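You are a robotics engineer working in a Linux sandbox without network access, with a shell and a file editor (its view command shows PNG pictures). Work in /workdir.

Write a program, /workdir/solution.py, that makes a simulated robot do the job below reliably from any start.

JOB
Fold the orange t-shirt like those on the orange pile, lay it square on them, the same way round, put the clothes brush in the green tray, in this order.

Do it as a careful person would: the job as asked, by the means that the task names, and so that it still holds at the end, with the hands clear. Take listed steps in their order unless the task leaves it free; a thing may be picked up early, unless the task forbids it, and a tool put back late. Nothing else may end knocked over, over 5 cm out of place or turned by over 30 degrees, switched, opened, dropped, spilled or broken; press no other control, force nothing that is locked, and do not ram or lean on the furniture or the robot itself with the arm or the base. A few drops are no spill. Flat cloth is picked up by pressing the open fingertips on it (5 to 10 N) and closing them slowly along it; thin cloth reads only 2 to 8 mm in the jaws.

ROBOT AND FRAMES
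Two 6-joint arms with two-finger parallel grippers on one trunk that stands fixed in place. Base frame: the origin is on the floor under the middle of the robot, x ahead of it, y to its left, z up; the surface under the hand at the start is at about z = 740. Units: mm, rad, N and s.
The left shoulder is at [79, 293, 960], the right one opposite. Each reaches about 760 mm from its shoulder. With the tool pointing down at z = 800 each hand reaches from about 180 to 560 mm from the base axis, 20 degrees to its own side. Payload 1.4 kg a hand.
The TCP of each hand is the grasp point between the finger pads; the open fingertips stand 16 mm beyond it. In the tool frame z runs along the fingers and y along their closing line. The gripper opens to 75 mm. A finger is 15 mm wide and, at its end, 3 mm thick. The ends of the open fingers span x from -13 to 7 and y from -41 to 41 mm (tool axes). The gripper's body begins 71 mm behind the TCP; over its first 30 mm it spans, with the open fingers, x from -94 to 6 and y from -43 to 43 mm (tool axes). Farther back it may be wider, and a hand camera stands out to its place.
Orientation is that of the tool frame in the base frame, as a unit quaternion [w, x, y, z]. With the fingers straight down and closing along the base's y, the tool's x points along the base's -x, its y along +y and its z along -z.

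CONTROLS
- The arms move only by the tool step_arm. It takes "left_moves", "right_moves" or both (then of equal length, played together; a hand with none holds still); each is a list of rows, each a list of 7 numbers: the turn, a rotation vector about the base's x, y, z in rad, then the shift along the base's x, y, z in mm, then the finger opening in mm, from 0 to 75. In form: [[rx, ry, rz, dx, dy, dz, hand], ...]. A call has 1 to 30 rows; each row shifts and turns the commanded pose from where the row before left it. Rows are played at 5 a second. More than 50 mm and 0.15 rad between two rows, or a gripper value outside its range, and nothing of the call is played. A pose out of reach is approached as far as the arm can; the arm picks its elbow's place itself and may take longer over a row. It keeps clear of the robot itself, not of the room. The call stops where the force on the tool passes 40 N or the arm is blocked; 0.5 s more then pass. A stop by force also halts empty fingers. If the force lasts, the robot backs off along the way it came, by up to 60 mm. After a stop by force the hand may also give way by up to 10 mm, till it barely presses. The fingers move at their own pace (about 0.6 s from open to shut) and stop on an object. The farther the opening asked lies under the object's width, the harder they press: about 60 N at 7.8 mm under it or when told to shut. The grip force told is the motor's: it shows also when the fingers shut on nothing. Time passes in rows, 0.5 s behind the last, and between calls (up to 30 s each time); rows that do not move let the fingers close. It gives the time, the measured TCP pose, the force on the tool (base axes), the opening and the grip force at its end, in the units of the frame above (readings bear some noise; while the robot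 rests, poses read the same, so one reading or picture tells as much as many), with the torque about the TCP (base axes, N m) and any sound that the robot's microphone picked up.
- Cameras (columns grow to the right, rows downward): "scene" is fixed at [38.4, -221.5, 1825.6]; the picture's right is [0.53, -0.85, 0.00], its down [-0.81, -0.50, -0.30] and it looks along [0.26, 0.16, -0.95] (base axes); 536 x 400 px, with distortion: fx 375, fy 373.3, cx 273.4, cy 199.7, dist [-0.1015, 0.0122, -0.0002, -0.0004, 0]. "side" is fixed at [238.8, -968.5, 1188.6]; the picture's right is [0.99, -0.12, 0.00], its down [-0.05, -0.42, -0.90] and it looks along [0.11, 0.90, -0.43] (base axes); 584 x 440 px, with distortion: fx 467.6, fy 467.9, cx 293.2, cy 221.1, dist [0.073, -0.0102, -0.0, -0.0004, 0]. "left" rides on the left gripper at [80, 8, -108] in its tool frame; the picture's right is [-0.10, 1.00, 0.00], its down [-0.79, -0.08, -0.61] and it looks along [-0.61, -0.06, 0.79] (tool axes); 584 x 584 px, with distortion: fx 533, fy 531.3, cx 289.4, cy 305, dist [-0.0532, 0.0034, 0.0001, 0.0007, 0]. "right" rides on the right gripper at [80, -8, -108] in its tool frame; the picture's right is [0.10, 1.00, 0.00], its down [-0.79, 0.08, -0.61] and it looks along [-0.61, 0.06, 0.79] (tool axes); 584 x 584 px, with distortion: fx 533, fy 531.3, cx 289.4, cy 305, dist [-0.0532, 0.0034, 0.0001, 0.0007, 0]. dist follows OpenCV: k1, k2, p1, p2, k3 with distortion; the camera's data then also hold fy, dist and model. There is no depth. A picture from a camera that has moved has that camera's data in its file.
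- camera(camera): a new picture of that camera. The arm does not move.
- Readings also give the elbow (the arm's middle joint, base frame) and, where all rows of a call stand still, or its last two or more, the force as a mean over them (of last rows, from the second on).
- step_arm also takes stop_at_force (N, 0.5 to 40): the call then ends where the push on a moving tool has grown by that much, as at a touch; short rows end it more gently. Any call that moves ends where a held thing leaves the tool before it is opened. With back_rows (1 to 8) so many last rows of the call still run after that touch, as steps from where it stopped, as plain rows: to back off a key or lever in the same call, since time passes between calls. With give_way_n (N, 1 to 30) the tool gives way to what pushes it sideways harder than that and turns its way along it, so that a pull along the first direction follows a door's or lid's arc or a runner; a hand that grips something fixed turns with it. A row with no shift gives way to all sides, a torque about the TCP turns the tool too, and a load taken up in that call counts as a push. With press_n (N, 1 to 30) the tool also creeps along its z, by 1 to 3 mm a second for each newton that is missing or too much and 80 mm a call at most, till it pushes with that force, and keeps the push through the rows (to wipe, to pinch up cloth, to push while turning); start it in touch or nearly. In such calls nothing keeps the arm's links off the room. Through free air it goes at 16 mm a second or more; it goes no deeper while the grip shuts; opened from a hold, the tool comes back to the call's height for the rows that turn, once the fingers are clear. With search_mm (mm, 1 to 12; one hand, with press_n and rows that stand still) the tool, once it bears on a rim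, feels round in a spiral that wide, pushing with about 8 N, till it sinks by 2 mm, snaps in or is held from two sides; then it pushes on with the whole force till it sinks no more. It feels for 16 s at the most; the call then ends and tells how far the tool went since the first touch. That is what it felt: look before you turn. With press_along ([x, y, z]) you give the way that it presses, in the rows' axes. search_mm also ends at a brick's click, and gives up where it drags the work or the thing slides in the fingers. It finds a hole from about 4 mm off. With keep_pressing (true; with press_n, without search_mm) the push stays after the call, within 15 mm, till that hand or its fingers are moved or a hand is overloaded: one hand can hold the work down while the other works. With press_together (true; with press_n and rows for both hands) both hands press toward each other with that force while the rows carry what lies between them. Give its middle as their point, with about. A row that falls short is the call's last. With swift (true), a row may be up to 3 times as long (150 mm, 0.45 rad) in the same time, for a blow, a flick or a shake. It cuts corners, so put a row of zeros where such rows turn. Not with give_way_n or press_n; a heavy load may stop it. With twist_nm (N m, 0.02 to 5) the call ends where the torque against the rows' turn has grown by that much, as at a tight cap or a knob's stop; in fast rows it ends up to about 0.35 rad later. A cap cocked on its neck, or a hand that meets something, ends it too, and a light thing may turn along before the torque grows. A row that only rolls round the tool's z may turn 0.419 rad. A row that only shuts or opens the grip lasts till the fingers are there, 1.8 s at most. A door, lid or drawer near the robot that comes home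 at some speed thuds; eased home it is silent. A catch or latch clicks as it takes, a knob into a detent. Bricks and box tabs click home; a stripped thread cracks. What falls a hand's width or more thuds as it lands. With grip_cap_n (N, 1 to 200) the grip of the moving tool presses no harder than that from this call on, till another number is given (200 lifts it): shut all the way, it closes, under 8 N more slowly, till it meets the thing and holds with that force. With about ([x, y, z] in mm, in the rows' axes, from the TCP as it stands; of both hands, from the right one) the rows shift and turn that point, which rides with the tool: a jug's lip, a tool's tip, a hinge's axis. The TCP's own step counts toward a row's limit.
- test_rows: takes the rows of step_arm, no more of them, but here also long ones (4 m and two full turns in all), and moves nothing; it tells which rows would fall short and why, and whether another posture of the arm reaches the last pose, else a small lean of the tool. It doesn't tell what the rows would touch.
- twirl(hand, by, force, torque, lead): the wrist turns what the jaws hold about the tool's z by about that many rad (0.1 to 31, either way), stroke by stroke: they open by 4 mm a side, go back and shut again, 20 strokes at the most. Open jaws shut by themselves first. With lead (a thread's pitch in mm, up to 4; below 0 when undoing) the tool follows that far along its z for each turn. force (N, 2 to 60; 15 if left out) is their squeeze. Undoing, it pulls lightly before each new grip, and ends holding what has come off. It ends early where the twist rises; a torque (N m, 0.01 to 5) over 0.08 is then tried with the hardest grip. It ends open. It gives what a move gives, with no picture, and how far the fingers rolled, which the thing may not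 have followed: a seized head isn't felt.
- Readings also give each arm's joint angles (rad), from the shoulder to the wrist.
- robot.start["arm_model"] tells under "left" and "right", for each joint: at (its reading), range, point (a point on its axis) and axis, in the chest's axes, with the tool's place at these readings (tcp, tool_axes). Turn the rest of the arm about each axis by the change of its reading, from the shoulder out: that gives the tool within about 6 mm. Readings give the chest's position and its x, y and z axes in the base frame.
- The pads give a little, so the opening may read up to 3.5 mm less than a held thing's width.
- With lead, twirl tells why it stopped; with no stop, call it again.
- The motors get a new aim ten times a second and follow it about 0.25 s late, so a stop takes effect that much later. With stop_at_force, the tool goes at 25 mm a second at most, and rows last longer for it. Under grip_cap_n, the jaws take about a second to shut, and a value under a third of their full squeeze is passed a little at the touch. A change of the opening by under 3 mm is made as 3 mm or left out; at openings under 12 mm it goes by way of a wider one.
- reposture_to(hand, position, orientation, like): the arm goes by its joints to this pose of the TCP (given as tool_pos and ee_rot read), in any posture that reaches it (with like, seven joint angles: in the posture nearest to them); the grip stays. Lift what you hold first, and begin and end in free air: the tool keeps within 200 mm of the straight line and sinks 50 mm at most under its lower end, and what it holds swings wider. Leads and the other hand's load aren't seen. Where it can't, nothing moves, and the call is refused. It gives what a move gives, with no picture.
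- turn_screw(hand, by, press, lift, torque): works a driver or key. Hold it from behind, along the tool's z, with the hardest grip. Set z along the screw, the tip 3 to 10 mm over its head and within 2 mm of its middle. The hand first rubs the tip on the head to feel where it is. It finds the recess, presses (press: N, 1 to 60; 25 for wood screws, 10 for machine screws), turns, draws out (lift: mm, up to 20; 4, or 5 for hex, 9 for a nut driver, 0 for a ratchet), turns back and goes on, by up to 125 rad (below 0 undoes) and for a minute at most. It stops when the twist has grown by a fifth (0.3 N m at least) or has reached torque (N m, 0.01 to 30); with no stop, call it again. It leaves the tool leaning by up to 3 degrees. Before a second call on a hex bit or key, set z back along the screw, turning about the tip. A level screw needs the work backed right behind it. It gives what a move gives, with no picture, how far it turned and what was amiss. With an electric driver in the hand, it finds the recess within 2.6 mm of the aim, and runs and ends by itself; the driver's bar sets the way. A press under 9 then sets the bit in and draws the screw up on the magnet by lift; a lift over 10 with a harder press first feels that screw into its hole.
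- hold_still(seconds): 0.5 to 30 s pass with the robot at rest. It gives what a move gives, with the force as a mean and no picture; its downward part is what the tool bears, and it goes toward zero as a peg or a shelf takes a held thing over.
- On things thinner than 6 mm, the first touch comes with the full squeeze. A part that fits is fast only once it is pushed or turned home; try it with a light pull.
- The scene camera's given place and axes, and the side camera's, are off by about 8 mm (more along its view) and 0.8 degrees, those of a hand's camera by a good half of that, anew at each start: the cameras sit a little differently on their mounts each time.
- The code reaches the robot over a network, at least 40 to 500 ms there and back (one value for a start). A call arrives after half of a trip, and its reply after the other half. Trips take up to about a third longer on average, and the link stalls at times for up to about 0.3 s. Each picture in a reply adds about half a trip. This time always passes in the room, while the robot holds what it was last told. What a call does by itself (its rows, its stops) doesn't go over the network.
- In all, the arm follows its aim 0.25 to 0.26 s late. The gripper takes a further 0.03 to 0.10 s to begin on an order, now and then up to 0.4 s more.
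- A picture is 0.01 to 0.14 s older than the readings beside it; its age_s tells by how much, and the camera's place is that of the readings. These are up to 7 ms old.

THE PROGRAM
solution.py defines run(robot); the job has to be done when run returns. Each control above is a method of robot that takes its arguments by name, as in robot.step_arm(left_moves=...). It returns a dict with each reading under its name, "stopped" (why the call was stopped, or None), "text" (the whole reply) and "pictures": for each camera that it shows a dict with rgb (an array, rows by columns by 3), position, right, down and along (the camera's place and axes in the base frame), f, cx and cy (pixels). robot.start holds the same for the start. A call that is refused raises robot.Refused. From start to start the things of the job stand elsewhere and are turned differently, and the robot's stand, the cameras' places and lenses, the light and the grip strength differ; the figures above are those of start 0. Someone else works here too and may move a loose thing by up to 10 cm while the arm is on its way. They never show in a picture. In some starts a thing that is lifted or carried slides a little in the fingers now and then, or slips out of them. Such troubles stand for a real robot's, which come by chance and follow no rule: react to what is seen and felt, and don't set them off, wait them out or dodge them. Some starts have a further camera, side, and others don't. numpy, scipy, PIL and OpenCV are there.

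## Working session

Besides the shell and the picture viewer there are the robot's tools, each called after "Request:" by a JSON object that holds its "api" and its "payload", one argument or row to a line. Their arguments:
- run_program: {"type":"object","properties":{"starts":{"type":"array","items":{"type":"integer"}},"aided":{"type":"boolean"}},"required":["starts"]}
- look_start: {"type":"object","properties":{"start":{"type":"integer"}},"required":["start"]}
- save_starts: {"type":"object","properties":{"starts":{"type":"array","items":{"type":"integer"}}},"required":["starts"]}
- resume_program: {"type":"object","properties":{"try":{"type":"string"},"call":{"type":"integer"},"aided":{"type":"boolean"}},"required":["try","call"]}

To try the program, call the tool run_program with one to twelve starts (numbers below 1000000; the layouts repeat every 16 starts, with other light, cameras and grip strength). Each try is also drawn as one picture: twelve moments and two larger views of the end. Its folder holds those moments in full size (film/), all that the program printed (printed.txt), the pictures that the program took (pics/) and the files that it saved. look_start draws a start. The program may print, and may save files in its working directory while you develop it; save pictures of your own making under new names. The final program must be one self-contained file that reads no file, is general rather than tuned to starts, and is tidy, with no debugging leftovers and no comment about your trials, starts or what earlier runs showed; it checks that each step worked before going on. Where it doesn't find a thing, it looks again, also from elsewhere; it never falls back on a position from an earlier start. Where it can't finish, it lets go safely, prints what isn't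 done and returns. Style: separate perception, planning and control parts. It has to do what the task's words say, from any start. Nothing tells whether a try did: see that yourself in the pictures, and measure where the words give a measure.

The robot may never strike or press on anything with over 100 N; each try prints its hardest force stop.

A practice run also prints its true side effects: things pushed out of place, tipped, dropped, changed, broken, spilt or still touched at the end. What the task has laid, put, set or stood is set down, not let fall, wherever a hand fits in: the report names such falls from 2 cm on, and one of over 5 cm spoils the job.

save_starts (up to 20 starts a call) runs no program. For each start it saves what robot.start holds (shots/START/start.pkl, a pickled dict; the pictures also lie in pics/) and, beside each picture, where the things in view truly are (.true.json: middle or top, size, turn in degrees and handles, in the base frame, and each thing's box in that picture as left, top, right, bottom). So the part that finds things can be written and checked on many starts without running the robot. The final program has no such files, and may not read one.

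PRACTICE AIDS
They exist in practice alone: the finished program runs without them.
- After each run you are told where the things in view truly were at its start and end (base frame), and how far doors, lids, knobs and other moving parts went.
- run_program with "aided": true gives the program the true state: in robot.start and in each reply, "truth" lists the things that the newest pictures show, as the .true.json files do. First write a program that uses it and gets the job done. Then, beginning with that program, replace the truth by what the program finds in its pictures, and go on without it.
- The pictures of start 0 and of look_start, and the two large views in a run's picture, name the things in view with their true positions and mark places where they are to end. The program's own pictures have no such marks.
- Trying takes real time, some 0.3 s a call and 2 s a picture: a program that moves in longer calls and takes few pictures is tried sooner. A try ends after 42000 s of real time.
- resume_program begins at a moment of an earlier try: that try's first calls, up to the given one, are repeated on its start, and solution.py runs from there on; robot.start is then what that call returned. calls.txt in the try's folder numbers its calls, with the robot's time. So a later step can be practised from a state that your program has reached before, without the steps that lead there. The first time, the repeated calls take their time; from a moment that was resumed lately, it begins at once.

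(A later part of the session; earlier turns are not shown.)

```bash
cd /workdir && cat src/0_head.py src/1_perception.py
```

```text
"""Fold the orange t-shirt, lay it on the orange pile, put the clothes brush in the green tray.

The shirt stays print up throughout. It is slid round until it lies crosswise, both sides are
folded under, the strip is slid on until its collar points away, and it is lifted by its middle
line, which halves it, and laid on the pile. Units: mm, rad, N; base frame.
"""
import itertools
import math
from dataclasses import dataclass, replace

import cv2
import numpy as np
from scipy import ndimage
from scipy.optimize import least_squares
from scipy.spatial.transform import Rotation

SIDES = ("left", "right")
SIGN = {"left": 1, "right": -1}
TABLE = 740.0
CLOTH = TABLE + 2.0
UP = np.array([0.0, 0.0, 1.0])
FINGERTIP = 16.0
OPEN = 75.0
rad = math.radians


class Trouble(Exception):
    """A step that cannot be finished."""


def wrap(angle, period=2 * math.pi):
    return (angle + period / 2) % period - period / 2


def direction(angle):
    return np.array([math.cos(angle), math.sin(angle), 0.0])


@dataclass(frozen=True)
class Patch:
    """A rectangle on a level plane; a garment's heading points to its collar."""
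    x: float
    y: float
    heading: float
    length: float
    width: float
    z: float = CLOTH

    @property
    def centre(self):
        return np.array([self.x, self.y, self.z])

    @property
    def along(self):
        return direction(self.heading)

    @property
    def across(self):
        return direction(self.heading + math.pi / 2)

    def at(self, along, across, up=0.0):
        return self.centre + along * self.along + across * self.across + up * UP

    def local(self, points):
        return (np.asarray(points)[..., :2] - self.centre[:2]) @ np.array([self.along[:2], self.across[:2]]).T

    def holds(self, points, margin=0.0):
        return (abs(self.local(points)) <= np.array([self.length, self.width]) / 2 + margin).all(-1)

    def corners(self):
        return np.array([self.at(a * self.length / 2, b * self.width / 2) for a in (-1, 1) for b in (-1, 1)])

    def moved(self, along=0.0, across=0.0, turn=0.0, **changes):
        x, y, _ = self.at(along, across)
        return replace(self, x=x, y=y, heading=self.heading + turn, **changes)

    def toward(self, other, share):
        x, y, _ = self.centre + (other.centre - self.centre) * share
        return replace(self, x=x, y=y, heading=self.heading + wrap(other.heading - self.heading) * share)
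# ---------------------------------------------------------------------------- perception

WORKSPACE = Patch(520.0, 0.0, 0.0, 720.0, 1500.0)
TIP_CORNERS = np.array([[7.0, -39.0, FINGERTIP], [7.0, 39.0, FINGERTIP]])


class View:
    """A picture with its camera; shift corrects the camera's given place."""

    def __init__(self, picture, shift=0.0):
        self.rgb = np.asarray(picture["rgb"], np.float32)
        self.position = np.array(picture["position"], float) + shift
        self.axes = np.array([picture["right"], picture["down"], picture["along"]], float)
        self.focal = np.array([picture["f"], picture.get("fy", picture["f"])], float)
        self.middle = np.array([picture["cx"], picture["cy"]], float)
        self.distortion = picture.get("dist", [0.0] * 5)

    def project(self, points):
        x, y, depth = np.moveaxis((points - self.position) @ self.axes.T, -1, 0)
        x, y = np.clip([x, y] / np.maximum(depth, 1e-3), -1.3, 1.3)
        k1, k2, p1, p2, k3 = self.distortion
        r2 = x * x + y * y
        gain = 1 + r2 * (k1 + r2 * (k2 + r2 * k3))
        u = x * gain + 2 * p1 * x * y + p2 * (r2 + 2 * x * x)
        v = y * gain + 2 * p2 * x * y + p1 * (r2 + 2 * y * y)
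        return np.stack([u, v], -1) * self.focal + self.middle


class Plan:
    """What a view shows of a patch, as if seen from straight above, with the white set neutral."""

    def __init__(self, view, patch, step):
        self.step = step
        along, across = np.meshgrid(*[np.arange(-round(size / 2 / step), round(size / 2 / step) + 1) * step
                                      for size in (patch.length, patch.width)], indexing="ij")
        self.points = patch.centre + along[..., None] * patch.along + across[..., None] * patch.across
        pixels = view.project(self.points).astype(np.float32)
        self.seen = ((pixels >= 0) & (pixels <= np.array(view.rgb.shape[1::-1]) - 1)).all(-1)
        rgb = cv2.remap(cv2.GaussianBlur(view.rgb, (0, 0), 0.6), pixels[..., 0], pixels[..., 1], cv2.INTER_LINEAR)
        floor = rgb.min(-1) * self.seen
        white = np.median(rgb[floor >= np.percentile(floor, 88)], axis=0)
        self.red, self.green, self.blue = np.moveaxis(rgb / np.maximum(white, 1.0), -1, 0) * self.seen
        self.warmth = (self.red - self.blue) / np.maximum(self.red, 0.05)
        self.hue = (self.green - self.blue) / np.maximum(self.red - self.blue, 0.01)

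    def orange(self):
        mask = (self.warmth > 0.33) & (self.hue < 0.43) & (self.red > 0.3)
        return ndimage.binary_fill_holes(ndimage.binary_closing(mask))

    def wooden(self):
        return (self.warmth > 0.28) & (self.hue > 0.42) & (self.hue < 0.8) & (self.red > 0.42)

    def greenish(self):
        return (self.green - np.maximum(self.red, self.blue) > 0.18 * self.green) & (self.green > 0.2)

    def paleness(self):
        return np.clip(self.blue / np.maximum(self.red, 0.05), 0, 1).astype(np.float32)

    def depth(self, mask):
        return cv2.distanceTransform(mask.astype(np.uint8), cv2.DIST_L2, cv2.DIST_MASK_PRECISE) * self.step

    def blobs(self, mask, least_area):
        """The connected parts of a mask, the largest first."""
        labels, _ = ndimage.label(mask)
        areas = np.bincount(labels.ravel())[1:] * self.step ** 2
        return [labels == i + 1 for i in np.argsort(-areas) if areas[i] >= least_area]


def around(patch, margin, **changes):
    return replace(patch, length=patch.length + 2 * margin, width=patch.width + 2 * margin, **changes)


def enclosing(points):
    """The smallest rectangle round some points of a level plane."""
    (x, y), (first, second), angle = cv2.minAreaRect(points[:, :2].astype(np.float32))
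    heading = wrap(rad(angle + (90 if second > first else 0)), math.pi)
    return Patch(x, y, heading, max(first, second), min(first, second), points[0, 2])


def edges(points, patch, stations):
    """The right and the left edge of a shape at some stations along a patch."""
    along, across = patch.local(points).T
    slices = [across[abs(along - station) < 4] for station in stations]
    return np.array([(part.min(), part.max()) if len(part) else (np.nan, np.nan) for part in slices]).T


def straight_line(stations, values):
    """Slope and offset of a line through the values, unmoved by a few strays."""
    known = np.isfinite(values)
    if known.sum() < len(values) / 2:
        return 0.0, 0.0
    return least_squares(lambda line: np.polyval(line, stations[known]) - values[known], [0.0, 0.0],
                         loss="soft_l1", f_scale=1.5).x


def square_up(points, patch):
    """Lay a patch on a shape's middle line, from end to end, as wide as its hem half."""
    for _ in range(3):
        low, high = np.percentile(patch.local(points)[:, 0], [0.2, 99.9])
        patch = patch.moved(along=(low + high) / 2, length=high - low)
        stations = np.linspace(-0.45, 0.38, 40) * patch.length
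        right, left = edges(points, patch, stations)
        slope, offset = straight_line(stations, (left + right) / 2)
        patch = patch.moved(across=offset, turn=math.atan(slope), width=np.nanmedian((left - right)[stations < 0]))
    return patch


def mirror_axis(plan, mask):
    """The heading of a flat shirt: along its axis of symmetry, toward the wider end."""
    points = plan.points[mask][::7, :2]
    centre = points.mean(0)
    hull = set(map(tuple, np.round(points / 12).astype(int)))

    def match(angle):
        normal = direction(angle + math.pi / 2)[:2]
        mirrored = points - 2 * np.outer((points - centre) @ normal, normal)
        return sum(cell in hull for cell in map(tuple, np.round(mirrored / 12).astype(int)))

    patch = Patch(*centre, max(np.radians(np.arange(0, 180, 3)), key=match), 0.0, 0.0)
    along, across = patch.local(points).T
    return patch if np.average(along, weights=across ** 4) > 0 else patch.moved(turn=-math.pi)


def find_garments(view):
    """The flat shirt and, roughly, the orange pile; either may be None."""
    plan = Plan(view, WORKSPACE, 2.5)
    orange = plan.orange()
    cores = plan.blobs(plan.depth(orange) > 60, 400)
    if len(cores) < 2:
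        return None, None
    pile = around(enclosing(plan.points[cores[1]]), 60)
    rest = next(blob for blob in plan.blobs(orange & ~pile.holds(plan.points, 6), 400) if blob[cores[0]].any())
    return square_up(plan.points[rest], mirror_axis(plan, rest)), pile


def garment_points(view, guess, pile):
    """The points of the garment that lies about where guess is."""
    plan = Plan(view, around(guess, 230), 2.0)
    blobs = plan.blobs(plan.orange() & ~pile.holds(plan.points, 14), 20000)
    return plan.points[blobs[0]] if blobs else None


def find_print(view, patch):
    """The middle of the boldest part of the print on a garment."""
    plan = Plan(view, around(patch, 60), 2.0)
    inside = (plan.depth(plan.orange()) > 25) & patch.holds(plan.points)
    if not inside.any():
        return None
    pale = (plan.paleness() - np.median(plan.paleness()[inside])) * inside
    boldness = cv2.GaussianBlur(pale, (0, 0), 18 / plan.step)
    return plan.points.reshape(-1, 3)[boldness.argmax()]


def find_pile(view, guess):
    """The top of the pile that lies about where guess is; its print lies toward the folded end."""
    plan = Plan(view, around(guess, 160), 1.5)
    orange = plan.orange()
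    depth = plan.depth(orange)
    cores = [core for core in plan.blobs(depth > 60, 400) if enclosing(plan.points[core]).length < 150]
    if not cores:
        return None
    core = min(cores, key=lambda blob: np.linalg.norm(plan.points[blob].mean(0) - guess.centre))
    top = orange & around(enclosing(plan.points[core]), 64).holds(plan.points)
    points = plan.points[top]
    inside = top & (depth > 12)
    ink = np.maximum(plan.paleness()[inside] - np.median(plan.paleness()[inside]) - 0.12, 0)
    if ink.sum() == 0:
        return None
    middle = np.average(plan.points[inside], axis=0, weights=ink)
    pile = enclosing(points)
    spread = lambda patch: np.average(patch.local(plan.points[inside])[:, 0] - patch.local(middle)[0], weights=ink * 0 + 1)
    pile = max((pile.moved(turn=k * math.pi / 2) for k in range(4)), key=spread)
    for _ in range(2):
        stations = np.linspace(-0.3, 0.2, 20) * pile.length
        slopes = [straight_line(stations, edge)[0] for edge in edges(points, pile, stations)]
        pile = pile.moved(turn=math.atan(np.mean(slopes)))
    low, high = np.percentile(pile.local(points), [0.3, 99.7], axis=0)
    flank = (pile.local(view.position) - pile.local(middle)) * (pile.z - TABLE - 12) / (view.position[2] - pile.z)
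    low, high = low - np.minimum(flank, 0), high - np.maximum(flank, 0)
    pile = pile.moved(along=(low[0] + high[0]) / 2, across=pile.local(middle)[1], length=high[0] - low[0],
                      width=high[1] - low[1])
    return replace(pile, heading=wrap(pile.heading))


def find_box(plan, mask, lengths, widths):
    """The largest well-filled rectangle of about the given size in a mask."""
    for blob in plan.blobs(ndimage.binary_opening(ndimage.binary_closing(mask, iterations=2), iterations=2), 1200):
        box = enclosing(plan.points[blob])
        filled = ndimage.binary_fill_holes(blob).sum() * plan.step ** 2 > 0.6 * box.length * box.width
        if filled and lengths[0] < box.length < lengths[1] and widths[0] < box.width < widths[1]:
            return box
    return None


def find_brush(view, region):
    plan = Plan(view, region, 2.0)
    return find_box(plan, plan.wooden(), (85, 150), (16, 62))


def find_tray(view, region):
    plan = Plan(view, region, 2.0)
    return find_box(plan, plan.greenish(), (135, 230), (60, 125))


def mount_error(picture, tcp, axes):
    """How far a hand camera sits from its given place (tool axes), told by the open fingertips."""
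    view = View(picture)
    corners = tcp + TIP_CORNERS @ axes.T
    red = cv2.GaussianBlur(view.rgb[..., 0], (0, 0), 1.0)
    tips = []
    for column, row in np.round(view.project(corners)).astype(int):
        window = red[row - 60:row + 110, column - 70:column + 70]
        dark, light = np.percentile(window, [3, 75])
        labels, _ = ndimage.label(window < dark + 0.4 * (light - dark))
        rows, columns = np.nonzero(labels == np.bincount(labels[-1], minlength=2)[1:].argmax() + 1)
        if len(rows) < 500 or rows.min() == 0:
            return None
        tips.append([column - 70 + columns[rows <= rows.min() + 4].mean(), row - 60 + rows.min()])
    found = least_squares(lambda error: (view.project(corners - axes @ error) - tips).ravel(), np.zeros(3))
    return found.x if np.linalg.norm(found.x) < 18 and abs(found.fun).max() < 8 else None


def scene_error(scene, close, spot, level):
    """What must be added to the scene camera's places, told by a print that a hand camera sees
    at the touched spot; level is that spot's true height."""
    near = Plan(close, Patch(*spot[:2], 0.0, 130.0, 130.0, spot[2]), 0.5)
    clear = ndimage.binary_erosion(near.red > 0.55 * np.percentile(near.red[near.seen], 70), iterations=6)
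    clear = clear.astype(np.float32)
    pale = cv2.GaussianBlur(near.paleness() * clear, (0, 0), 5) / (cv2.GaussianBlur(clear, (0, 0), 5) + 1e-6)
    pale, clear = pale[::2, ::2], clear[::2, ::2]
    far = Plan(scene, Patch(*spot[:2], 0.0, 230.0, 230.0, level), 1.0).paleness()
    best = (0.6, None)
    for degrees in range(-8, 9, 2):
        turn = cv2.getRotationMatrix2D((65, 65), degrees, 1.0)
        scores = cv2.matchTemplate(far, cv2.warpAffine(pale, turn, pale.shape), cv2.TM_CCOEFF_NORMED,
                                   mask=cv2.warpAffine(clear, turn, pale.shape, flags=cv2.INTER_NEAREST))
        scores = np.nan_to_num(scores, posinf=0, neginf=0)
        if scores.max() > best[0]:
            best = (scores.max(), np.array([*(50 - np.array(np.unravel_index(scores.argmax(), scores.shape))), 0.0]))
    return best[1]
```

```bash
cd /workdir && cat exp/lib2.py
```

```text
from scipy.optimize import least_squares
HAND_POINTS = np.array([[80, 0, -108], [-82, 31, -83], [-82, -31, -83], [-6, 31, -83], [-6, -31, -83], [-44, 0, -135], [-44, 0, -175]], float)
HAND_RADII = np.array([22, 15, 15, 15, 15, 38, 42], float)

def tool_axes(yaw=0.0, lean=0.0, roll=0.0):
    cy, sy, cl, sl, cr, sr = math.cos(yaw), math.sin(yaw), math.cos(lean), math.sin(lean), math.cos(roll), math.sin(roll)
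    return np.array([[cy, -sy, 0], [sy, cy, 0], [0, 0, 1]]) @ np.array([[1, 0, 0], [0, cr, -sr], [0, sr, cr]]) @ np.array([[cl, 0, -sl], [0, 1, 0], [sl, 0, cl]]) @ DOWN

def hand_balls(tip, R):
    return tip + (HAND_POINTS - [0, 0, 16]) @ R.T

def margins(k, tip, R, other=None):
    p = tip - 16 * R[:, 2]
    q, slack = k.joints(p, R)
    balls = hand_balls(tip, R)
    low = balls[:, 2] - HAND_RADII - 740 + 4
    deck = np.linalg.norm(np.maximum(0, np.c_[balls[:, 0] - 155, abs(balls[:, 1]) - 460, balls[:, 2] - 870]), axis=1) - HAND_RADII - 20
    gap = [] if other is None else (np.linalg.norm(balls[:, None] - other[None], axis=2) - HAND_RADII[:, None] - HAND_RADII[None] - 6).min(1)
    return np.array([slack - 4, 200 * (1.50 - abs(q[3])), 200 * (1.45 - abs(q[4])), 200 * (2.0 - abs(q[5])), 200 * (3.0 - q[2]), 200 * (2.0 - q[1]), 200 * (q[1] + 1.4), *low, *deck, *gap])

def fit(k, tip, yaw, lean=0.0, roll=0.0, w=(1.0, 0.3, 1.0), want=8.0, other=None, guess=None):
    """(yaw, lean, roll) nearest to the wished ones that reaches tip."""
    x0 = np.array([yaw, lean, roll]); w = np.array(w)
    def res(x):
        return np.r_[w * (x - x0), 0.2 * np.maximum(0, want - margins(k, tip, tool_axes(*x), other))]
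    if not res(x0).any():
        return x0
    b = k.bearing(tip)
    starts = [np.array([np.clip(yaw, b - 1.8, b + 1.8), lean, roll]), np.array([np.clip(yaw, b - 0.8, b + 0.8), 0.7, 0.0])] if guess is None else [guess]
    return min((least_squares(res, s, max_nfev=40) for s in starts), key=lambda r: r.cost).x

def pose(g, s, tip, yaw, lean=0.0, roll=0.0, **kw):
    tip = np.array(tip, float)
    return tip, tool_axes(*fit(g.kin[s], tip, yaw, lean, roll, **kw))

def pair(g, goals, w=(0.7, 1.0, 0.7), show=None):
    """goals: list of {side: (tip, yaw, lean, roll)}"""
    out = {s: [] for s in SIDES}
    for goal in goals:
        other = None
        for s in SIDES:
            tip, *wish = goal[s]
            x = fit(g.kin[s], tip, *wish, w=w, other=other)
            m = margins(g.kin[s], tip, tool_axes(*x), other)
            if m.min() < 0: print("   !! fit", s, np.round(tip), m.argmin(), round(m.min()))
            other = hand_balls(tip, tool_axes(*x))
            out[s].append((tip, tool_axes(*x)))
            if show and goal is goals[-1]: print(show, s[0], np.round(np.degrees(x)), end=" ")
    return out

def heading(P):
    u = P(1, 0) - P(0, 0)
    return math.atan2(u[1], u[0]) % (2 * math.pi) if u[0] < 0 else math.atan2(u[1], u[0])

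def placed(c, th, a0=190):
    u = np.array([math.cos(th), math.sin(th), 0]); c = np.array([c[0], c[1], 742.0])
    return frame(c - a0 * u, c + a0 * u)

def swing(g, P, c1, th1, pts, press=4, opening=0, speed=12, follow=1.0, top=744, yaws={}):
    """Press on the cloth and slide it so that its middle comes to c1, hem heading th1."""
    c0, th0 = P(190, 0), heading(P)
    c1 = np.array([c1[0], c1[1], 742.0])
    ang = th1 - th0
    op = opening if isinstance(opening, dict) else {s: opening for s in pts}
    fs = np.linspace(0, 1, 9)
    tips = {s: [placed(c0 + (c1 - c0) * f, th0 + ang * f)(*pts[s], top) for f in fs] for s in pts}
    ways = {}
    for s in pts:
        mid = yaws[s] + ang / 2 if s in yaws else g.kin[s].bearing(tips[s][4])
        ways[s] = [pose(g, s, t, mid + follow * ang * (f - 0.5), rad(10), w=(0.5, 0.15, 0.5)) for t, f in zip(tips[s], fs)]
    g.path({s: [(lambda t: pose(g, s, t, g.kin[s].bearing(t), 0.2))(ways[s][0][0] + [0, 0, 90]), (ways[s][0][0] + [0, 0, 25], ways[s][0][1]), (ways[s][0][0] + [0, 0, 5], ways[s][0][1])] for s in pts}, grip=op, tag="approach")
    kw = dict(press_n=press, press_along=[0, 0, -1])
    g.step("press", **{s + "_moves": [[0, 0, 0, 0, 0, 0, float(op[s])]] * 5 for s in pts}, **kw)
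    dz = {s: np.array([0, 0, g.tip(s)[2] - top]) for s in pts}
    g.path({s: [(t + dz[s], R) for t, R in ways[s][1:]] for s in pts}, speed=speed, tag="swing", **kw)
    g.move({s: (g.tip(s) + [0, 0, 25], None) for s in pts}, speed=15, tag="up")
    g.move({s: (lambda t: pose(g, s, t, g.kin[s].bearing(t), 0.2))(g.tip(s) + [0, 0, 70]) for s in pts}, tag="up")
    return placed(c1, th1)

def pinch2(g, goals, opening=45, press=9, low=4, lean=0.0):
    """goals: side -> (point, yaw); returns side -> (yaw, lean, roll)"""
    X = {s: fit(g.kin[s], p, y, lean, w=(1.0, 0.3, 3.0)) for s, (p, y) in goals.items()}
    g.path({s: [pose(g, s, p + [0, 0, 70], *X[s]), pose(g, s, p + [0, 0, 30], *X[s]), (p + [0, 0, low], tool_axes(*X[s]))] for s, (p, y) in goals.items()}, grip={s: opening for s in goals}, tag="approach")
    n = math.ceil(opening / 5)
    rows = {s + "_moves": [[0, 0, 0, 0, 0, 0, float(x)] for x in [opening] * 2 + list(np.linspace(opening, 0, n + 1)[1:]) + [0] * 2] for s in goals}
    g.grip.update({s: 0.0 for s in goals})
    g.step("pinch", **rows, press_n=press, press_along=[0, 0, -1])
    print([g.width(s) for s in goals], end=" ")
    return X

def let_go(g, X, opening=30, away=(0, 0, 90)):
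    g.open({s: opening for s in X})
    g.path({s: [pose(g, s, g.tip(s) + np.array(away) * f, *X[s], w=(1, 0.3, 0.5)) for f in (0.3, 1)] for s in X}, speed=30, tag="up")

def fold2(g, P, sign, b=74, h=180, d_in=165, d_out=40, opening=45, a=(362, 30), taper=0, **kw):
    bs = {"left": b - taper, "right": b}
    hands = {"left": a[0], "right": a[1]}
    th = heading(P)
    yaw = {"left": th - math.pi, "right": th if th < rad(120) else th - math.pi}
    X = pinch2(g, {s: (P(hands[s], sign * bs[s]), yaw[s]) for s in SIDES}, opening, **kw)
    def at(s, d, z):
        return pose(g, s, P(hands[s], sign * (bs[s] + d), 742 + z), *X[s], w=(1, 0.3, 0.5))
    g.path({s: [at(s, -d_in * (1 - math.cos(rad(d))), h * math.sin(rad(d))) for d in range(15, 91, 15)] for s in SIDES}, speed=30, still=2, tag="lift")
    g.path({s: [at(s, -d_in + (d_in + d_out) * f, h + (8 - h) * f) for f in np.linspace(0, 1, 7)[1:]] for s in SIDES}, speed=16, tag="lay")
    let_go(g, X)
    shift = (P(0, sign) - P(0, 0)) * d_out
    return lambda a, b, z=742: P(a, b, z) + shift

def hang(g, tag, d):
    t = g.truth()
    m = (g.tip("left") + g.tip("right")) / 2
    F = np.array([d, np.cross(UP, d), UP])
    print(tag, np.round((np.array(t["own_corners"] + [t["neck"]]) - m) @ F.T).astype(int).tolist())

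def half_fold(g, P, pile, af=192, b=50, opening=50, press=10, L=205, start=130, end=-88, lean=34, zend=22, sink=20, roll=30, toe=0, more=0, squeeze=0, lab=False):
    th0 = heading(P)
    pts = {"left": -b, "right": b}
    sg = {"left": 1, "right": -1}
    yaw = {s: th0 - math.pi - sg[s] * rad(90 - toe) for s in SIDES}
    X = pinch2(g, {s: (P(af, pts[s]), yaw[s]) for s in SIDES}, opening, press, low=10, lean=rad(lean))
    c0 = P(af, 0)
    half = np.linalg.norm((g.tip("left") - g.tip("right"))[:2]) / 2
    pc, th1 = pile
    d = np.array([math.cos(th1), math.sin(th1), 0])
    ang = th1 + math.pi - th0
    def at(c, f, r=0, more=0, sq=0, toe=0):
        v = rotvec([0, 0, ang * f]) @ (P(0, -1) - P(0, 0))
        return {s: (c + sg[s] * (half - sq) * v, yaw[s] + ang * f + sg[s] * rad(toe), rad(lean + more), sg[s] * rad(r)) for s in SIDES}
    top = 781 + L + 15
    g.path(pair(g, [at(c0 + UP * (20 + (top - 762) * f), 0, 0, more * f, squeeze * f) for f in np.linspace(0, 1, 6)]), speed=25, tag="lift")
    ca = c0 + UP * (top - 742)
    c1 = pc + d * start + UP * (L + 15)
    g.path(pair(g, [at(ca + (c1 - ca) * f, min(1, 1.5 * f), roll * f, more, squeeze) for f in np.linspace(0, 1, 10)[1:]], show="far"), speed=22, still=3, tag="carry")
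    g.look("side"); hang(g, "hang", d)
    if lab:
        for kw in (dict(r=0), dict(r=0, more=25), dict(r=0, sq=10, more=8), dict(r=50)):
            g.path(pair(g, [at(c1, 1, **kw)]), still=4, tag="lab"); hang(g, kw, d)
        g.path(pair(g, [at(c1, 1, roll, more, squeeze)]), still=2, tag="lab")
    c1 = c1 - UP * (15 + sink)
    c2 = pc + d * end + UP * zend
    g.path(pair(g, [at(c1 + (c2 - c1) * f, 1, roll, more * min(1, 2.5 - 2.5 * f), squeeze) for f in np.linspace(0, 1, 8)], show="near"), speed=14, tag="lay")
    g.open({s: 30 for s in SIDES})
    g.path(pair(g, [{s: (v[0] + sg[s] * np.cross(UP, d) * 20 * f, *v[1:]) for s, v in at(c2 + UP * 80 * f - d * 25 * f * roll / 45, 1, roll * (1 - f)).items()} for f in (0.3, 1)]), speed=20, tag="up")
    print()

def inspect(g, pile):
    pc, th = pile
    d = np.array([math.cos(th), math.sin(th), 0])
    g.move({"left": pose(g, "left", [250, 330, 1000], 0.1, 0.2), "right": pose(g, "right", pc - 95 * d + UP * 215 - np.cross(UP, d) * 8, th, rad(-15))}, tag="inspect", grip={"right": 75})
    g.look("right")

def park2(g):
    g.move({s: pose(g, s, [250, 420 * (1 if s == "left" else -1) - 90, 1000], rad(30) * (1 if s == "left" else -1) - rad(20), rad(10)) for s in SIDES}, tag="park")
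```

```bash
cd /workdir && cat exp/e9.py; cat exp/base.py
```

```text
def run(robot):
    g = Rig(robot)
    t = shirt_truth(g)
    P = shirt_frame(t)
    pile = pile_truth(g)
    k = start_id(g) // 16
    yc = t["centre"][1]
    V = [dict(h=dict(lab=True)), dict(h=dict(b=60, lab=True)), dict(h=dict(b=40, lean=41, lab=True)), dict(h=dict(more=22)),
         dict(h=dict(toe=20, lean=37)), dict(h=dict(toe=20, lean=37, more=18, opening=68, press=12)), dict(taper=10), dict(h=dict(af=182, opening=65, b=42, lean=40)),
         dict(h=dict(start=108, sink=5, roll=45)), dict(h=dict(start=175, sink=45, roll=45, more=15))][k]
    P = swing(g, P, (500, yc - 15), rad(95), {"left": (320, 110), "right": (50, -100)})
    park2(g); P = strip_frame(g.truth())
    b = 56
    P = fold2(g, P, 1, b=b, h=180, d_in=150, taper=V.get("taper", 0))
    P = fold2(g, P, -1, b=b, h=2 * b + 32, d_in=2 * b + 17, taper=V.get("taper", 0))
    park2(g); P = strip_frame(g.truth())
    P = swing(g, P, (470, yc - 50), rad(160), {"left": (335, 0), "right": (70, 0)}, top=750, opening={"left": 75, "right": 0}, yaws={"left": heading(P) - math.pi})
    park2(g); P = strip_frame(g.truth())
    half_fold(g, P, pile, **V.get("h", {}))
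    inspect(g, pile)
    park2(g); g.truth()
    g.look("side")
import math, time
import numpy as np
import cv2
from scipy.spatial.transform import Rotation as Rot

SIDES = ("left", "right")
DOWN = np.array([[-1.0, 0, 0], [0, 1, 0], [0, 0, -1]])
UP = np.array([0.0, 0, 1])
rad = math.radians

def unit(v):
    v = np.asarray(v, float)
    return v / (np.linalg.norm(v) + 1e-12)

def quat_to_matrix(q):
    return Rot.from_quat([q[1], q[2], q[3], q[0]]).as_matrix()

def rotvec(v):
    return Rot.from_rotvec(v).as_matrix()

def tool_axes(yaw=0.0, lean=0.0, roll=0.0):
    """Fingers down; yaw about the vertical, then the fingertips lean forward by lean."""
    return rotvec([0, 0, yaw]) @ rotvec([0, -lean, 0]) @ rotvec([roll, 0, 0]) @ DOWN

class Kin:
    """Closed-form geometry of one arm, measured from the arm model."""
    def __init__(self, model, chest):
        pt = np.array(model["point"]) + chest
        ax = np.array(model["axis"])
        tcp = np.array(model["tcp"]) + chest
        tool = np.array(model["tool_axes"])
        self.base = pt[0][:2]
        self.shoulder_r = np.linalg.norm(pt[1][:2] - self.base)
        self.shoulder_z = pt[1][2]
        self.upper = np.linalg.norm(pt[3] - pt[1])
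        self.fore = np.linalg.norm(pt[4] - pt[3])
        wrist = pt[5] + ax[5] * ((pt[6] - pt[5]) @ ax[5])
        self.link = np.linalg.norm(wrist - pt[4])
        self.wrist_in_tool = tool @ (wrist - tcp)
        self.model = model
        self.pt, self.ax, self.tcp, self.tool = pt, ax, tcp, tool
        self.zero = np.zeros(4)
        at = np.array(model["at"])
        a = self.angles(tcp, tool.T)[0]
        self.a0, self.at = a, at
    def angles(self, p, R):
        w = p + R @ self.wrist_in_tool
        out = unit([*(w[:2] - self.base), 0])
        lat = np.cross(UP, out)
        z = R[:, 2]
        side = math.asin(np.clip(z @ lat, -1, 1))
        lean = math.atan2(z @ out, -z[2])
        r = np.linalg.norm(w[:2] - self.base) - self.shoulder_r - self.link * math.sin(lean)
        h = w[2] - self.shoulder_z + self.link * math.cos(lean)
        d = math.hypot(r, h)
        slack = self.upper + self.fore - d
        c = lambda a, b, o: math.acos(np.clip((a * a + b * b - o * o) / (2 * a * b), -1, 1))
        up_elev = math.atan2(h, r) + c(self.upper, d, self.fore)
        fore_elev = math.atan2(h, r) - c(self.fore, d, self.upper)
        x0 = -(out * math.cos(lean) + UP * math.sin(lean))
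        roll = math.atan2(R[:, 0] @ np.cross(z, x0), R[:, 0] @ x0)
        return np.array([math.atan2(out[1], out[0]), math.pi / 2 - up_elev, up_elev - fore_elev, fore_elev + math.pi / 2 - lean, side, roll]), slack
    def joints(self, p, R):
        a, slack = self.angles(np.asarray(p, float), R)
        q2 = self.at[1] + a[1] - self.a0[1]
        q3 = self.at[3] + a[2] - self.a0[2]
        q4 = self.at[4] + a[3] - self.a0[3]
        return np.array([a[0], q2, q3, q4, a[4], a[5]]), slack
    def margin(self, p, R):
        """Positive where the pose is within reach; about millimetres."""
        q, slack = self.joints(p, R)
        return min(slack - 4, 200 * (1.50 - abs(q[3])), 200 * (1.45 - abs(q[4])), 200 * (2.0 - abs(q[5])), 200 * (3.0 - q[2]), 200 * (2.0 - q[1]), 200 * (q[1] + 1.4))
    def bearing(self, p):
        return math.atan2(p[1] - self.base[1], p[0] - self.base[0])
    def least_lean(self, p, yaw, want=12.0):
        best = max(range(0, 91), key=lambda d: (min(self.margin(p, tool_axes(yaw, rad(d))), want), -d))
        return rad(best)

class Rig:
    def __init__(self, robot):
        self.robot = robot
        self.last = robot.start
        self.grip = {s: 75.0 if self.width(s) > 70 else (0.0 if self.width(s) < 10 else self.width(s)) for s in SIDES}
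        self.n = 0
        self.logfile = open("log.txt", "a")
        chest = np.array([0, 0, 960.0])
        model = robot.start.get("arm_model") or ARM_MODEL
        self.kin = {s: Kin(model[s], chest) for s in SIDES}
    def pos(self, s):
        return np.array(self.last[s + "_tool_pos"], float)
    def rot(self, s):
        return quat_to_matrix(self.last[s + "_ee_rot"])
    def tip(self, s):
        return self.pos(s) + 16 * self.rot(s)[:, 2]
    def force(self, s):
        return np.array(self.last[s + "_wrist_force"], float)
    def width(self, s):
        return self.last[s + "_width"]
    def log(self, tag, sides=SIDES, aims=None):
        r = self.last
        out = f"[{self.n}] {tag} t={r['clock']}" + (f" STOP={r.get('stopped')[:90]}" if r.get('stopped') else "")
        for s in sides:
            out += f" | {s[0]} tip={np.round(self.tip(s),1)}"
            if aims and s in aims:
                e = Rot.from_matrix(self.rot(s) @ aims[s][1].T).as_rotvec()
                out += f" err={np.round(self.pos(s)-aims[s][0]).astype(int)} {np.degrees(np.linalg.norm(e)):.0f}d"
            out += f" F={np.round(self.force(s)).astype(int)} w={self.width(s)}"
        notes = [l for l in r["text"].split("\n") if not l.startswith(("clock", "left_", "right_", "chest", "left joints", "right joints", "stopped in", "truth")) and l.strip()]
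        if notes:
            out += "\n      NOTE " + " / ".join(notes)[:400]
        self.logfile.write(out + "\n"); self.logfile.flush()
    def step(self, tag="", aims=None, **kw):
        self.last = self.robot.step_arm(**kw)
        self.n += 1
        self.log(tag, [s for s in SIDES if s + "_moves" in kw], aims)
        return self.last
    def path(self, paths, speed=40.0, tag="move", still=0, grip=None, **kw):
        """paths: side -> list of (fingertip position, axes); the lists are equally long."""
        for s, w in (grip or {}).items():
            self.grip[s] = w
        cur = {s: (self.tip(s), self.rot(s)) for s in paths}
        poses = {s: [(self.pos(s), self.rot(s))] for s in paths}
        for k in range(len(next(iter(paths.values())))):
            n, d = 1, {}
            for s in paths:
                p, R = paths[s][k]
                p = cur[s][0] if p is None else np.array(p, float)
                R = cur[s][1] if R is None else R
                rv = Rot.from_matrix(R @ cur[s][1].T).as_rotvec()
                d[s] = (p, R, rv)
                n = max(n, math.ceil(np.linalg.norm(p - cur[s][0]) / speed), math.ceil(np.linalg.norm(rv) / 0.13))
            for s, (p, R, rv) in d.items():
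                for i in range(1, n + 1):
                    Ri = rotvec(rv * i / n) @ cur[s][1]
                    pi = cur[s][0] + (p - cur[s][0]) * i / n - 16 * Ri[:, 2]
                    poses[s].append((pi, Ri))
                cur[s] = (p, R)
        rows = {}
        for s, ps in poses.items():
            m = min(self.kin[s].margin(*q) for q in ps[1:])
            if m < 0:
                print("   !! reach", s, tag, round(m))
            rows[s] = [[*map(float, Rot.from_matrix(b[1] @ a[1].T).as_rotvec()), *map(float, b[0] - a[0]), float(self.grip[s])] for a, b in zip(ps, ps[1:])]
            rows[s] += [[0, 0, 0, 0, 0, 0, float(self.grip[s])]] * still
        total = len(next(iter(rows.values())))
        for i in range(0, total, 30):
            r = self.step(tag, {s: poses[s][-1] for s in poses}, **{s + "_moves": rows[s][i:i + 30] for s in rows}, **kw)
            if r["stopped"]:
                break
        return r
    def move(self, goals, **kw):
        return self.path({s: [g] for s, g in goals.items()}, **kw)
    def look(self, cam):
        r = self.robot.camera(camera=cam)
        self.n += 1
        return r
    def truth(self, cam="scene"):
        r = self.look(cam)
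        for t in r.get("truth", []):
            if t["name"] == "orange shop t-shirt":
                self.logfile.write(str(t) + "\n")
                return t
    def touch(self, s, depth=40, force=5):
        return self.move({s: (self.tip(s) - [0, 0, depth], None)}, speed=4, stop_at_force=force, tag="touch")
    def pinch(self, s, press=7, rate=4):
        w = self.grip[s]
        ws = [w] * 2 + [max(0.0, x) for x in np.arange(w - rate, -rate, -rate)] + [0.0] * 2
        self.grip[s] = 0.0
        return self.step("pinch", **{s + "_moves": [[0, 0, 0, 0, 0, 0, float(x)] for x in ws]}, press_n=press, press_along=[0, 0, -1])
    def open(self, widths):
        self.grip.update(widths)
        return self.step("open", **{s + "_moves": [[0, 0, 0, 0, 0, 0, float(w)]] * 2 for s, w in widths.items()})
    def aim(self, s, p, yaw=None, lean=None):
        p = np.array(p, float)
        yaw = self.kin[s].bearing(p) if yaw is None else yaw
        if lean is None:
            lean = self.kin[s].least_lean(p + [0, 0, 16], yaw)
        return p, tool_axes(yaw, lean)
    def park(self, sides=SIDES):
        self.move({s: self.aim(s, [260, 330 * (1 if s == "left" else -1), 980], lean=rad(10)) for s in sides}, tag="park")

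def shirt_frame(t):
    c = np.array(t["own_corners"], float)
    neck = np.array(t["neck"], float)
    hem = (c[0] + c[1]) / 2
    u = unit(hem - neck); u[2] = 0
    v = np.cross(UP, u)
    return lambda a, b, z=742: np.array([*(neck + a * u + b * v)[:2], z])

ARM_MODEL = {'left': {'at': [0.37821, 0.37664, 0.0, 1.48301, 1.27741, 1.57411, 0.37228], 'range': [[-2.58309, 3.01942], [-1.53589, 2.05949], [0.0, 0.0], [0.03491, 3.05433], [-1.53589, 1.53589], [0.03491, 3.10669], [-2.05949, 2.05949]], 'point': [[60.0, 300.0, -40.9], [78.6, 292.6, 0.0], [78.6, 292.6, 0.0], [168.8, 256.7, 245.5], [403.0, 163.7, 233.2], [440.0, 149.1, 159.4], [403.5, 163.7, 123.9]], 'axis': [[0.0, 0.0, -1.0], [0.3692, 0.9294, 0.0], [0.0, 0.0, 0.0], [0.3692, 0.9294, 0.0], [0.3692, 0.9294, 0.0], [0.9294, -0.3692, 0.0045], [-0.0054, -0.0015, 1.0]], 'slides': [False, False, False, False, False, False, False], 'tcp': [360.2, 164.1, -7.3], 'tool_axes': [[-1.0, 0.0059, -0.0054], [0.0059, 1.0, 0.0015], [0.0054, 0.0015, -1.0]]}, 'right': {'at': [0.51103, 0.2255, 0.0, 1.48772, 1.42698, 1.56556, 0.50615], 'range': [[-2.58309, 3.01942], [-1.53589, 2.05949], [0.0, 0.0], [0.03491, 3.05433], [-1.53589, 1.53589], [0.03491, 3.10669], [-2.05949, 2.05949]], 'point': [[60.0, -300.0, -40.9], [77.4, -290.2, 0.0], [77.4, -290.2, 0.0], [128.9, -261.3, 257.3], [347.9, -138.6, 281.9], [382.4, -119.2, 208.0], [347.9, -138.3, 172.6]], 'axis': [[0.0, 0.0, 1.0], [-0.4891, 0.8722, 0.0], [0.0, 0.0, 0.0], [-0.4891, 0.8722, 0.0], [-0.4891, 0.8722, 0.0], [-0.8722, -0.4891, -0.0015], [-0.0013, 0.0053, -1.0]], 'slides': [False, False, False, False, False, False, False], 'tcp': [303.8, -137.9, 41.7], 'tool_axes': [[-1.0, -0.0049, 0.0013], [-0.0049, 1.0, 0.0053], [-0.0013, 0.0053, -1.0]]}}

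def grab(g, goals, opening=45, press=9):
    g.path({s: [g.aim(s, p + [0, 0, 60], lean=l, yaw=y), g.aim(s, p + [0, 0, 14], lean=l, yaw=y)] for s, (p, y, l) in goals.items()}, grip={s: opening for s in goals}, tag="approach")
    for s in goals:
        g.touch(s)
        g.pinch(s, press, 5)
    print("grab", [g.width(s) for s in goals], end=" ")

def release(g, sides=SIDES, opening=30, away=(0, 0, 90)):
    g.open({s: opening for s in sides})
    g.move({s: reach_pose(g, s, g.tip(s) + away, g.rot(s)) for s in sides}, speed=30)

def shirt_truth(g):
    ts = g.robot.start.get("truth") or g.look("scene")["truth"]
    return [t for t in ts if t["name"] == "orange shop t-shirt"][0]

def reach_pose(g, s, p, R, want=8.0):
    """R, tilted outward as little as brings p within reach."""
    k = g.kin[s]
    b = k.bearing(p)
    axis = np.array([math.sin(b), -math.cos(b), 0])
    best = None
    for d in range(0, 91, 1):
        Rt = rotvec(axis * rad(d)) @ R
        m = k.margin(p - 16 * Rt[:, 2], Rt)
        if m >= want:
            return p, Rt
        if best is None or m > best[0]:
            best = (m, Rt)
    return p, best[1]

def pinch_axes(g, s, p, yaw):
    k = g.kin[s]
    d = max(range(0, 44), key=lambda d: (min(k.margin(p - 16 * tool_axes(yaw, rad(d))[:, 2], tool_axes(yaw, rad(d))), 10), -d))
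    return tool_axes(yaw, rad(d))

def grab2(g, goals, opening=45, press=9, along=True, together=True, low=4, lean=None):
    """goals: side -> (point, yaw)"""
    R = {s: pinch_axes(g, s, p, y) if lean is None else tool_axes(y, lean) for s, (p, y) in goals.items()}
    op = opening if isinstance(opening, dict) else {s: opening for s in goals}
    g.path({s: [reach_pose(g, s, p + [0, 0, 70], R[s]), (p + [0, 0, 30], R[s]), (p + [0, 0, low], R[s])] for s, (p, y) in goals.items()}, grip=op, tag="approach")
    n = math.ceil(max(op.values()) / 5)
    for grp in ([list(goals)] if together else [[s] for s in goals]):
        rows = {s + "_moves": [[0, 0, 0, 0, 0, 0, float(x)] for x in [op[s]] * 2 + list(np.linspace(op[s], 0, n + 1)[1:]) + [0] * 2] for s in grp}
        g.grip.update({s: 0.0 for s in grp})
        g.step("pinch", **rows, press_n=press, **({"press_along": [0, 0, -1]} if along else {}))
    print("grab", [g.width(s) for s in goals], end=" ")
    return R

def frame(neck, hem):
    neck = np.array(neck, float); u = unit(np.array(hem, float) - neck); u[2] = 0
    v = np.cross(UP, u)
    return lambda a, b, z=742: np.array([*(neck + a * u + b * v)[:2], z])

def turn_crosswise(g, P, x0, y0, A=(330, 125), B=(40, -110), **kw):
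    pts = {"left": P(*A), "right": P(*B)}
    c = P(190, 0)
    u = P(1, 0) - P(0, 0)
    ang = math.pi / 2 - math.atan2(u[1], u[0])
    yaw = {"left": min(g.kin["left"].bearing(pts["left"]), 0) - rad(10), "right": rad(-10)}
    R = grab2(g, {s: (pts[s], yaw[s]) for s in SIDES}, **kw)
    def at(s, f):
        p = c + rotvec([0, 0, ang * f]) @ (pts[s] - c) + (np.array([x0, y0, 742]) - c) * f + [0, 0, 8]
        lean = math.acos(-R[s][2, 2]) * (1 - f)
        return reach_pose(g, s, p, tool_axes(yaw[s] + ang * f, lean))
    g.path({s: [at(s, f / 10) for f in range(0, 11)] for s in SIDES}, speed=20, tag="turn")
    release(g)
    return frame([x0, y0 - 190, 742], [x0, y0 + 190, 742])

Y90 = {"left": rad(-90), "right": rad(90)}
def fold_under(g, P, sign, b=74, h=180, d_in=165, d_out=40, opening=45, a=(362, 30), roll=0, **kw):
    hands = {"left": a[0], "right": a[1]}
    u = P(1, 0) - P(0, 0)
    th = math.atan2(u[1], u[0])
    yaw = {"left": th - math.pi, "right": th}
    R = grab2(g, {s: (P(hands[s], sign * b), yaw[s]) for s in SIDES}, opening, **kw)
    out = (P(0, sign) - P(0, 0))
    def at(s, d, z, r=0):
        return reach_pose(g, s, P(hands[s], sign * (b + d), 742 + z), rotvec(np.cross(UP, out) * r) @ R[s])
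    g.path({s: [at(s, -d_in * (1 - math.cos(rad(d))), h * math.sin(rad(d))) for d in range(15, 91, 15)] for s in SIDES}, speed=30, still=2, tag="lift")
    g.path({s: [at(s, -d_in + (d_in + d_out) * f, h + (8 - h) * f, roll * f) for f in np.linspace(0, 1, 7)[1:]] for s in SIDES}, speed=16, tag="lay")
    release(g)
    shift = out * d_out
    return lambda a, b, z=742: P(a, b, z) + shift

def pile_truth(g):
    ts = g.robot.start.get("truth") or g.look("scene")["truth"]
    t = max((t for t in ts if t["name"] == "folded orange t-shirt"), key=lambda t: t["centre"][2])
    return np.array([*t["centre"][:2], 781.0]), rad(t["yaw"] + 90)

def strip_frame(t):
    c = np.array(t["own_corners"], float)
    neck = np.array(t["neck"], float)
    return frame(neck, (c[0] + c[1]) / 2)
```

```bash
cd /workdir && cat tmp/pt.py tmp/lay.py tmp/dry.py v2.py tr.py tools_montage.py; ls runs | tail -30; ls runs/$(ls runs | tail -1) runs/$(ls runs | tail -1)/pics; nproc; free -g
```

```text
import sys,glob,pickle,numpy as np,time
sys.path.insert(0,'.');sys.path.insert(0,'tmp')
from lay import layout
from view import load,dirs
import types
S=types.ModuleType('S'); sys.modules['S']=S
exec(compile('\n'.join(open(f).read() for f in sorted(glob.glob('src/*.py'))),'src','exec'),S.__dict__)
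def fmt(p): return 'None' if p is None else f'({p.x:.0f},{p.y:.0f},{np.degrees(p.heading):.1f}d,{p.length:.0f}x{p.width:.0f})'
def num(d): return int(''.join(c for c in d.split('start')[-1].split('_')[0] if c.isdigit()))
import sys,json; sys.path.insert(0,'exp')
from base import *
K={s:Kin(ARM_MODEL[s],np.array([0,0,960.])) for s in SIDES}
def layout(i):
    ts=json.load(open(f'shots/{i}/pics/000_scene.true.json'))['things'] if False else None
    import glob
    out={}
    for f in glob.glob(f'shots/{i}/pics/*.true.json'):
        for t in json.load(open(f))['things']:
            k=t['name']
            if k=='folded orange t-shirt' and t['centre'][2]<760: k+=' low'
            out[k]=t
    return out
if __name__=='__main__':
    for k,v in layout(0).items(): print(k,v)
    for i in range(16):
        L=layout(i); p=L['folded orange t-shirt']; q=L.get('folded orange t-shirt low'); c=np.array(p['centre']); th=rad(p['yaw']+90)
        d=np.array([math.cos(th),math.sin(th),0]); v=np.cross(UP,d)
        tip=c+d*100+v*78; tip[2]=781+195
        best=max(((K['left'].margin(tip-16*R[:,2],R),y,l) for y in range(-100,-30,5) for l in range(0,95,5) for R in [tool_axes(rad(y),rad(l))]))
        print(i,np.round(c),round(math.degrees(th)),'low',q and (np.round(q['centre']),round(q['yaw']+90)),'dist',round(np.linalg.norm(tip[:2]-K['left'].base)),np.round(best), 'brush',np.round(L['clothes brush']['centre']),L['clothes brush']['yaw'])
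"""dry run: kinematic fake robot"""
import sys,pickle,json,importlib.util,numpy as np,time
from scipy.spatial.transform import Rotation as Rot
sys.path.insert(0,'tmp'); from lay import layout
spec=importlib.util.spec_from_file_location('sol','solution.py'); S=importlib.util.module_from_spec(spec); spec.loader.exec_module(S)
class Fake:
    def __init__(s,i):
        s.start=pickle.load(open(f'shots/{i}/start.pkl','rb')); s.start['truth']=list(layout(i%16).values()); s.st=dict(s.start); s.st['text']='';s.st['stopped']=None
    def step_arm(s,**kw):
        st=dict(s.st)
        for side in S.SIDES:
            rows=kw.get(side+'_moves') or []
            assert len(rows)<=30
            for r in rows:
                assert np.linalg.norm(r[:3])<=0.15 and np.linalg.norm(r[3:6])<=50,r
                st[side+'_tool_pos']=np.array(st[side+'_tool_pos'])+r[3:6]
                q=Rot.from_matrix(S.rotvec(r[:3])@S.quat_to_matrix(st[side+'_ee_rot'])).as_quat(); st[side+'_ee_rot']=[q[3],*q[:3]]
                st[side+'_width']=r[6]
        st['clock']+=0.2*max(len(kw.get(x+'_moves') or []) for x in S.SIDES)+0.9
        s.st=st; return st
    def camera(s,camera): return s.st
if __name__=='__main__':
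    import os; 
    last={}
    def wrap(f):
        def w(*a,**k):
            last['P']=f(*a,**k); return last['P']
        return w
    for n in ('swing','fold2','turn_crosswise'): setattr(S,n,wrap(getattr(S,n)))
    S.strip_frame=lambda t:last['P']
    for i in map(int,sys.argv[1:]):
        t0=time.time(); print('---',i); r=Fake(i); S.run(r); print('clock',round(r.st['clock']),'cpu',round(time.time()-t0,1))
    os.remove('log.txt')
"""v2.py RUN spec... : one row per start; spec like scene:2 (top-down), side:-1 (crop at pile), right:-1 (top-down at pile)"""
import sys,glob,json,numpy as np,cv2
from view import load,proj,top,dirs
from tools_montage import montage
sys.path.insert(0,'tmp'); from lay import layout
def crop(f,c,half,size):
    p=load(f); uv=proj(p,np.array(c,float)); d=(np.array(c)-p['position'])@p['along']; r=half*p['f']/d
    M=np.array([[size/2/r,0,size/2-uv[0]*size/2/r],[0,size/2/r,size/2-uv[1]*size/2/r]])
    return cv2.warpAffine(p['rgb'],M,(size,size),flags=cv2.INTER_CUBIC)
S=int(__import__('os').environ.get('S',240))
ims=[];lab=[]
only=__import__('os').environ.get('ONLY')
for d in dirs(sys.argv[1]):
    n=int(''.join(c for c in d.split('start')[-1].split('_')[0] if c.isdigit()))
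    if only and str(n) not in only.split(','): continue
    L=layout(n%16); pl=L['folded orange t-shirt']; pc=np.array(pl['centre']); sc=np.array(L['orange shop t-shirt']['centre'])
    for sp in sys.argv[2:]:
        cam,i,*mode=sp.split(':'); fs=sorted(glob.glob(d+f'/pics/*{cam}.png'))
        try: f=fs[int(i)]
        except IndexError: ims.append(np.zeros((S,S,3),np.uint8)); lab.append(''); continue
        if mode==['raw']: im=cv2.resize(load(f)['rgb'],(S,S))
        elif cam=='side': im=crop(f,pc+([70,0,110] if mode else [0,0,10]),190 if mode else 150,S)
        elif cam=='scene' and not mode: im=top(f,(760,240),(sc[1]+240,sc[1]-280),520/S)[:S,:S]
        else:
            im=top(f,(pc[0]+160,pc[0]-160),(pc[1]+160,pc[1]-160),320/S,z=795)[:S,:S].copy()
            th=np.radians(pl['yaw']+90); R=np.array([[np.cos(th),-np.sin(th)],[np.sin(th),np.cos(th)]])
            q=np.array([[99.5,90],[99.5,-90],[-99.5,-90],[-99.5,90]])@R.T
            cv2.polylines(im,[np.round((160-q[:,::-1])*S/320).astype(np.int32)],True,(0,255,255),1)
        ims.append(im); lab.append(f'{n} {f.split("/")[-1][:3]}')
n=len(sys.argv)-2
montage(ims,'tmp/a.png',n*int(__import__('os').environ.get('K',1)),1,lab)
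"""tr.py RUN : logged truths in the shirt's own frame (a,b): hem corners, cuff corners"""
import sys,ast,numpy as np
from view import dirs
for d in dirs(sys.argv[1]):
    out=d[9:]
    ts=[ast.literal_eval(l) for l in open(d+'/log.txt') if l.startswith('{')]
    for i in map(int,sys.argv[2].split(',')):
        t=ts[i]; c=np.array(t['own_corners'])[:,:2]; n=np.array(t['neck'])[:2]; m=np.array(t['centre'])[:2]
        u=m-n; u/=np.linalg.norm(u); F=np.array([u,[-u[1],u[0]]])
        out+=f" | {np.degrees(np.arctan2(u[1],u[0])):.0f}d "+' '.join(f'{a:.0f},{b:.0f}' for a,b in (c-n)@F.T)+f" z{t['top_z']:.0f}"
    print(out)
import sys
from PIL import Image, ImageDraw
def montage(paths, out, cols=4, scale=1.0, labels=None):
    ims=[Image.open(p).convert('RGB') if isinstance(p,str) else Image.fromarray(p) for p in paths]
    ims=[im.resize((int(im.width*scale),int(im.height*scale)),Image.LANCZOS) for im in ims]
    w=max(i.width for i in ims);h=max(i.height for i in ims)
    rows=(len(ims)+cols-1)//cols
    M=Image.new('RGB',(w*cols,h*rows))
    d=ImageDraw.Draw(M)
    for k,im in enumerate(ims):
        M.paste(im,((k%cols)*w,(k//cols)*h))
        d.text(((k%cols)*w+3,(k//cols)*h+3),labels[k] if labels else (paths[k].split('/')[-1] if isinstance(paths[k],str) else str(k)),fill=(255,255,0))
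    M.save(out)
if __name__=='__main__':
    montage(sys.argv[4:],sys.argv[1],int(sys.argv[2]),float(sys.argv[3]))
010_start0
010_start112
010_start16
010_start32
010_start48
010_start64
010_start80
010_start96
012_start0
012_start112
012_start128
012_start144
012_start16
012_start160
012_start176
012_start32
012_start48
012_start64
012_start80
012_start96
013_start0
013_start112
013_start128
013_start144
013_start16
013_start32
013_start48
013_start64
013_start80
013_start96
runs/013_start96:
calls.txt
film
film.png
log.txt
pics
printed.txt
solution.py

runs/013_start96/pics:
000_left.json
000_left.png
000_right.json
000_right.png
000_scene.json
000_scene.png
000_side.json
000_side.png
011_scene.json
011_scene.png
032_scene.json
032_scene.png
042_scene.json
042_scene.png
049_side.json
049_side.png
050_scene.json
050_scene.png
056_right.json
056_right.png
059_scene.json
059_scene.png
060_side.json
060_side.png
2
               total        used        free      shared  buff/cache   available
Mem:               3           0           3           0           0           3
Swap:              0           0           0
```

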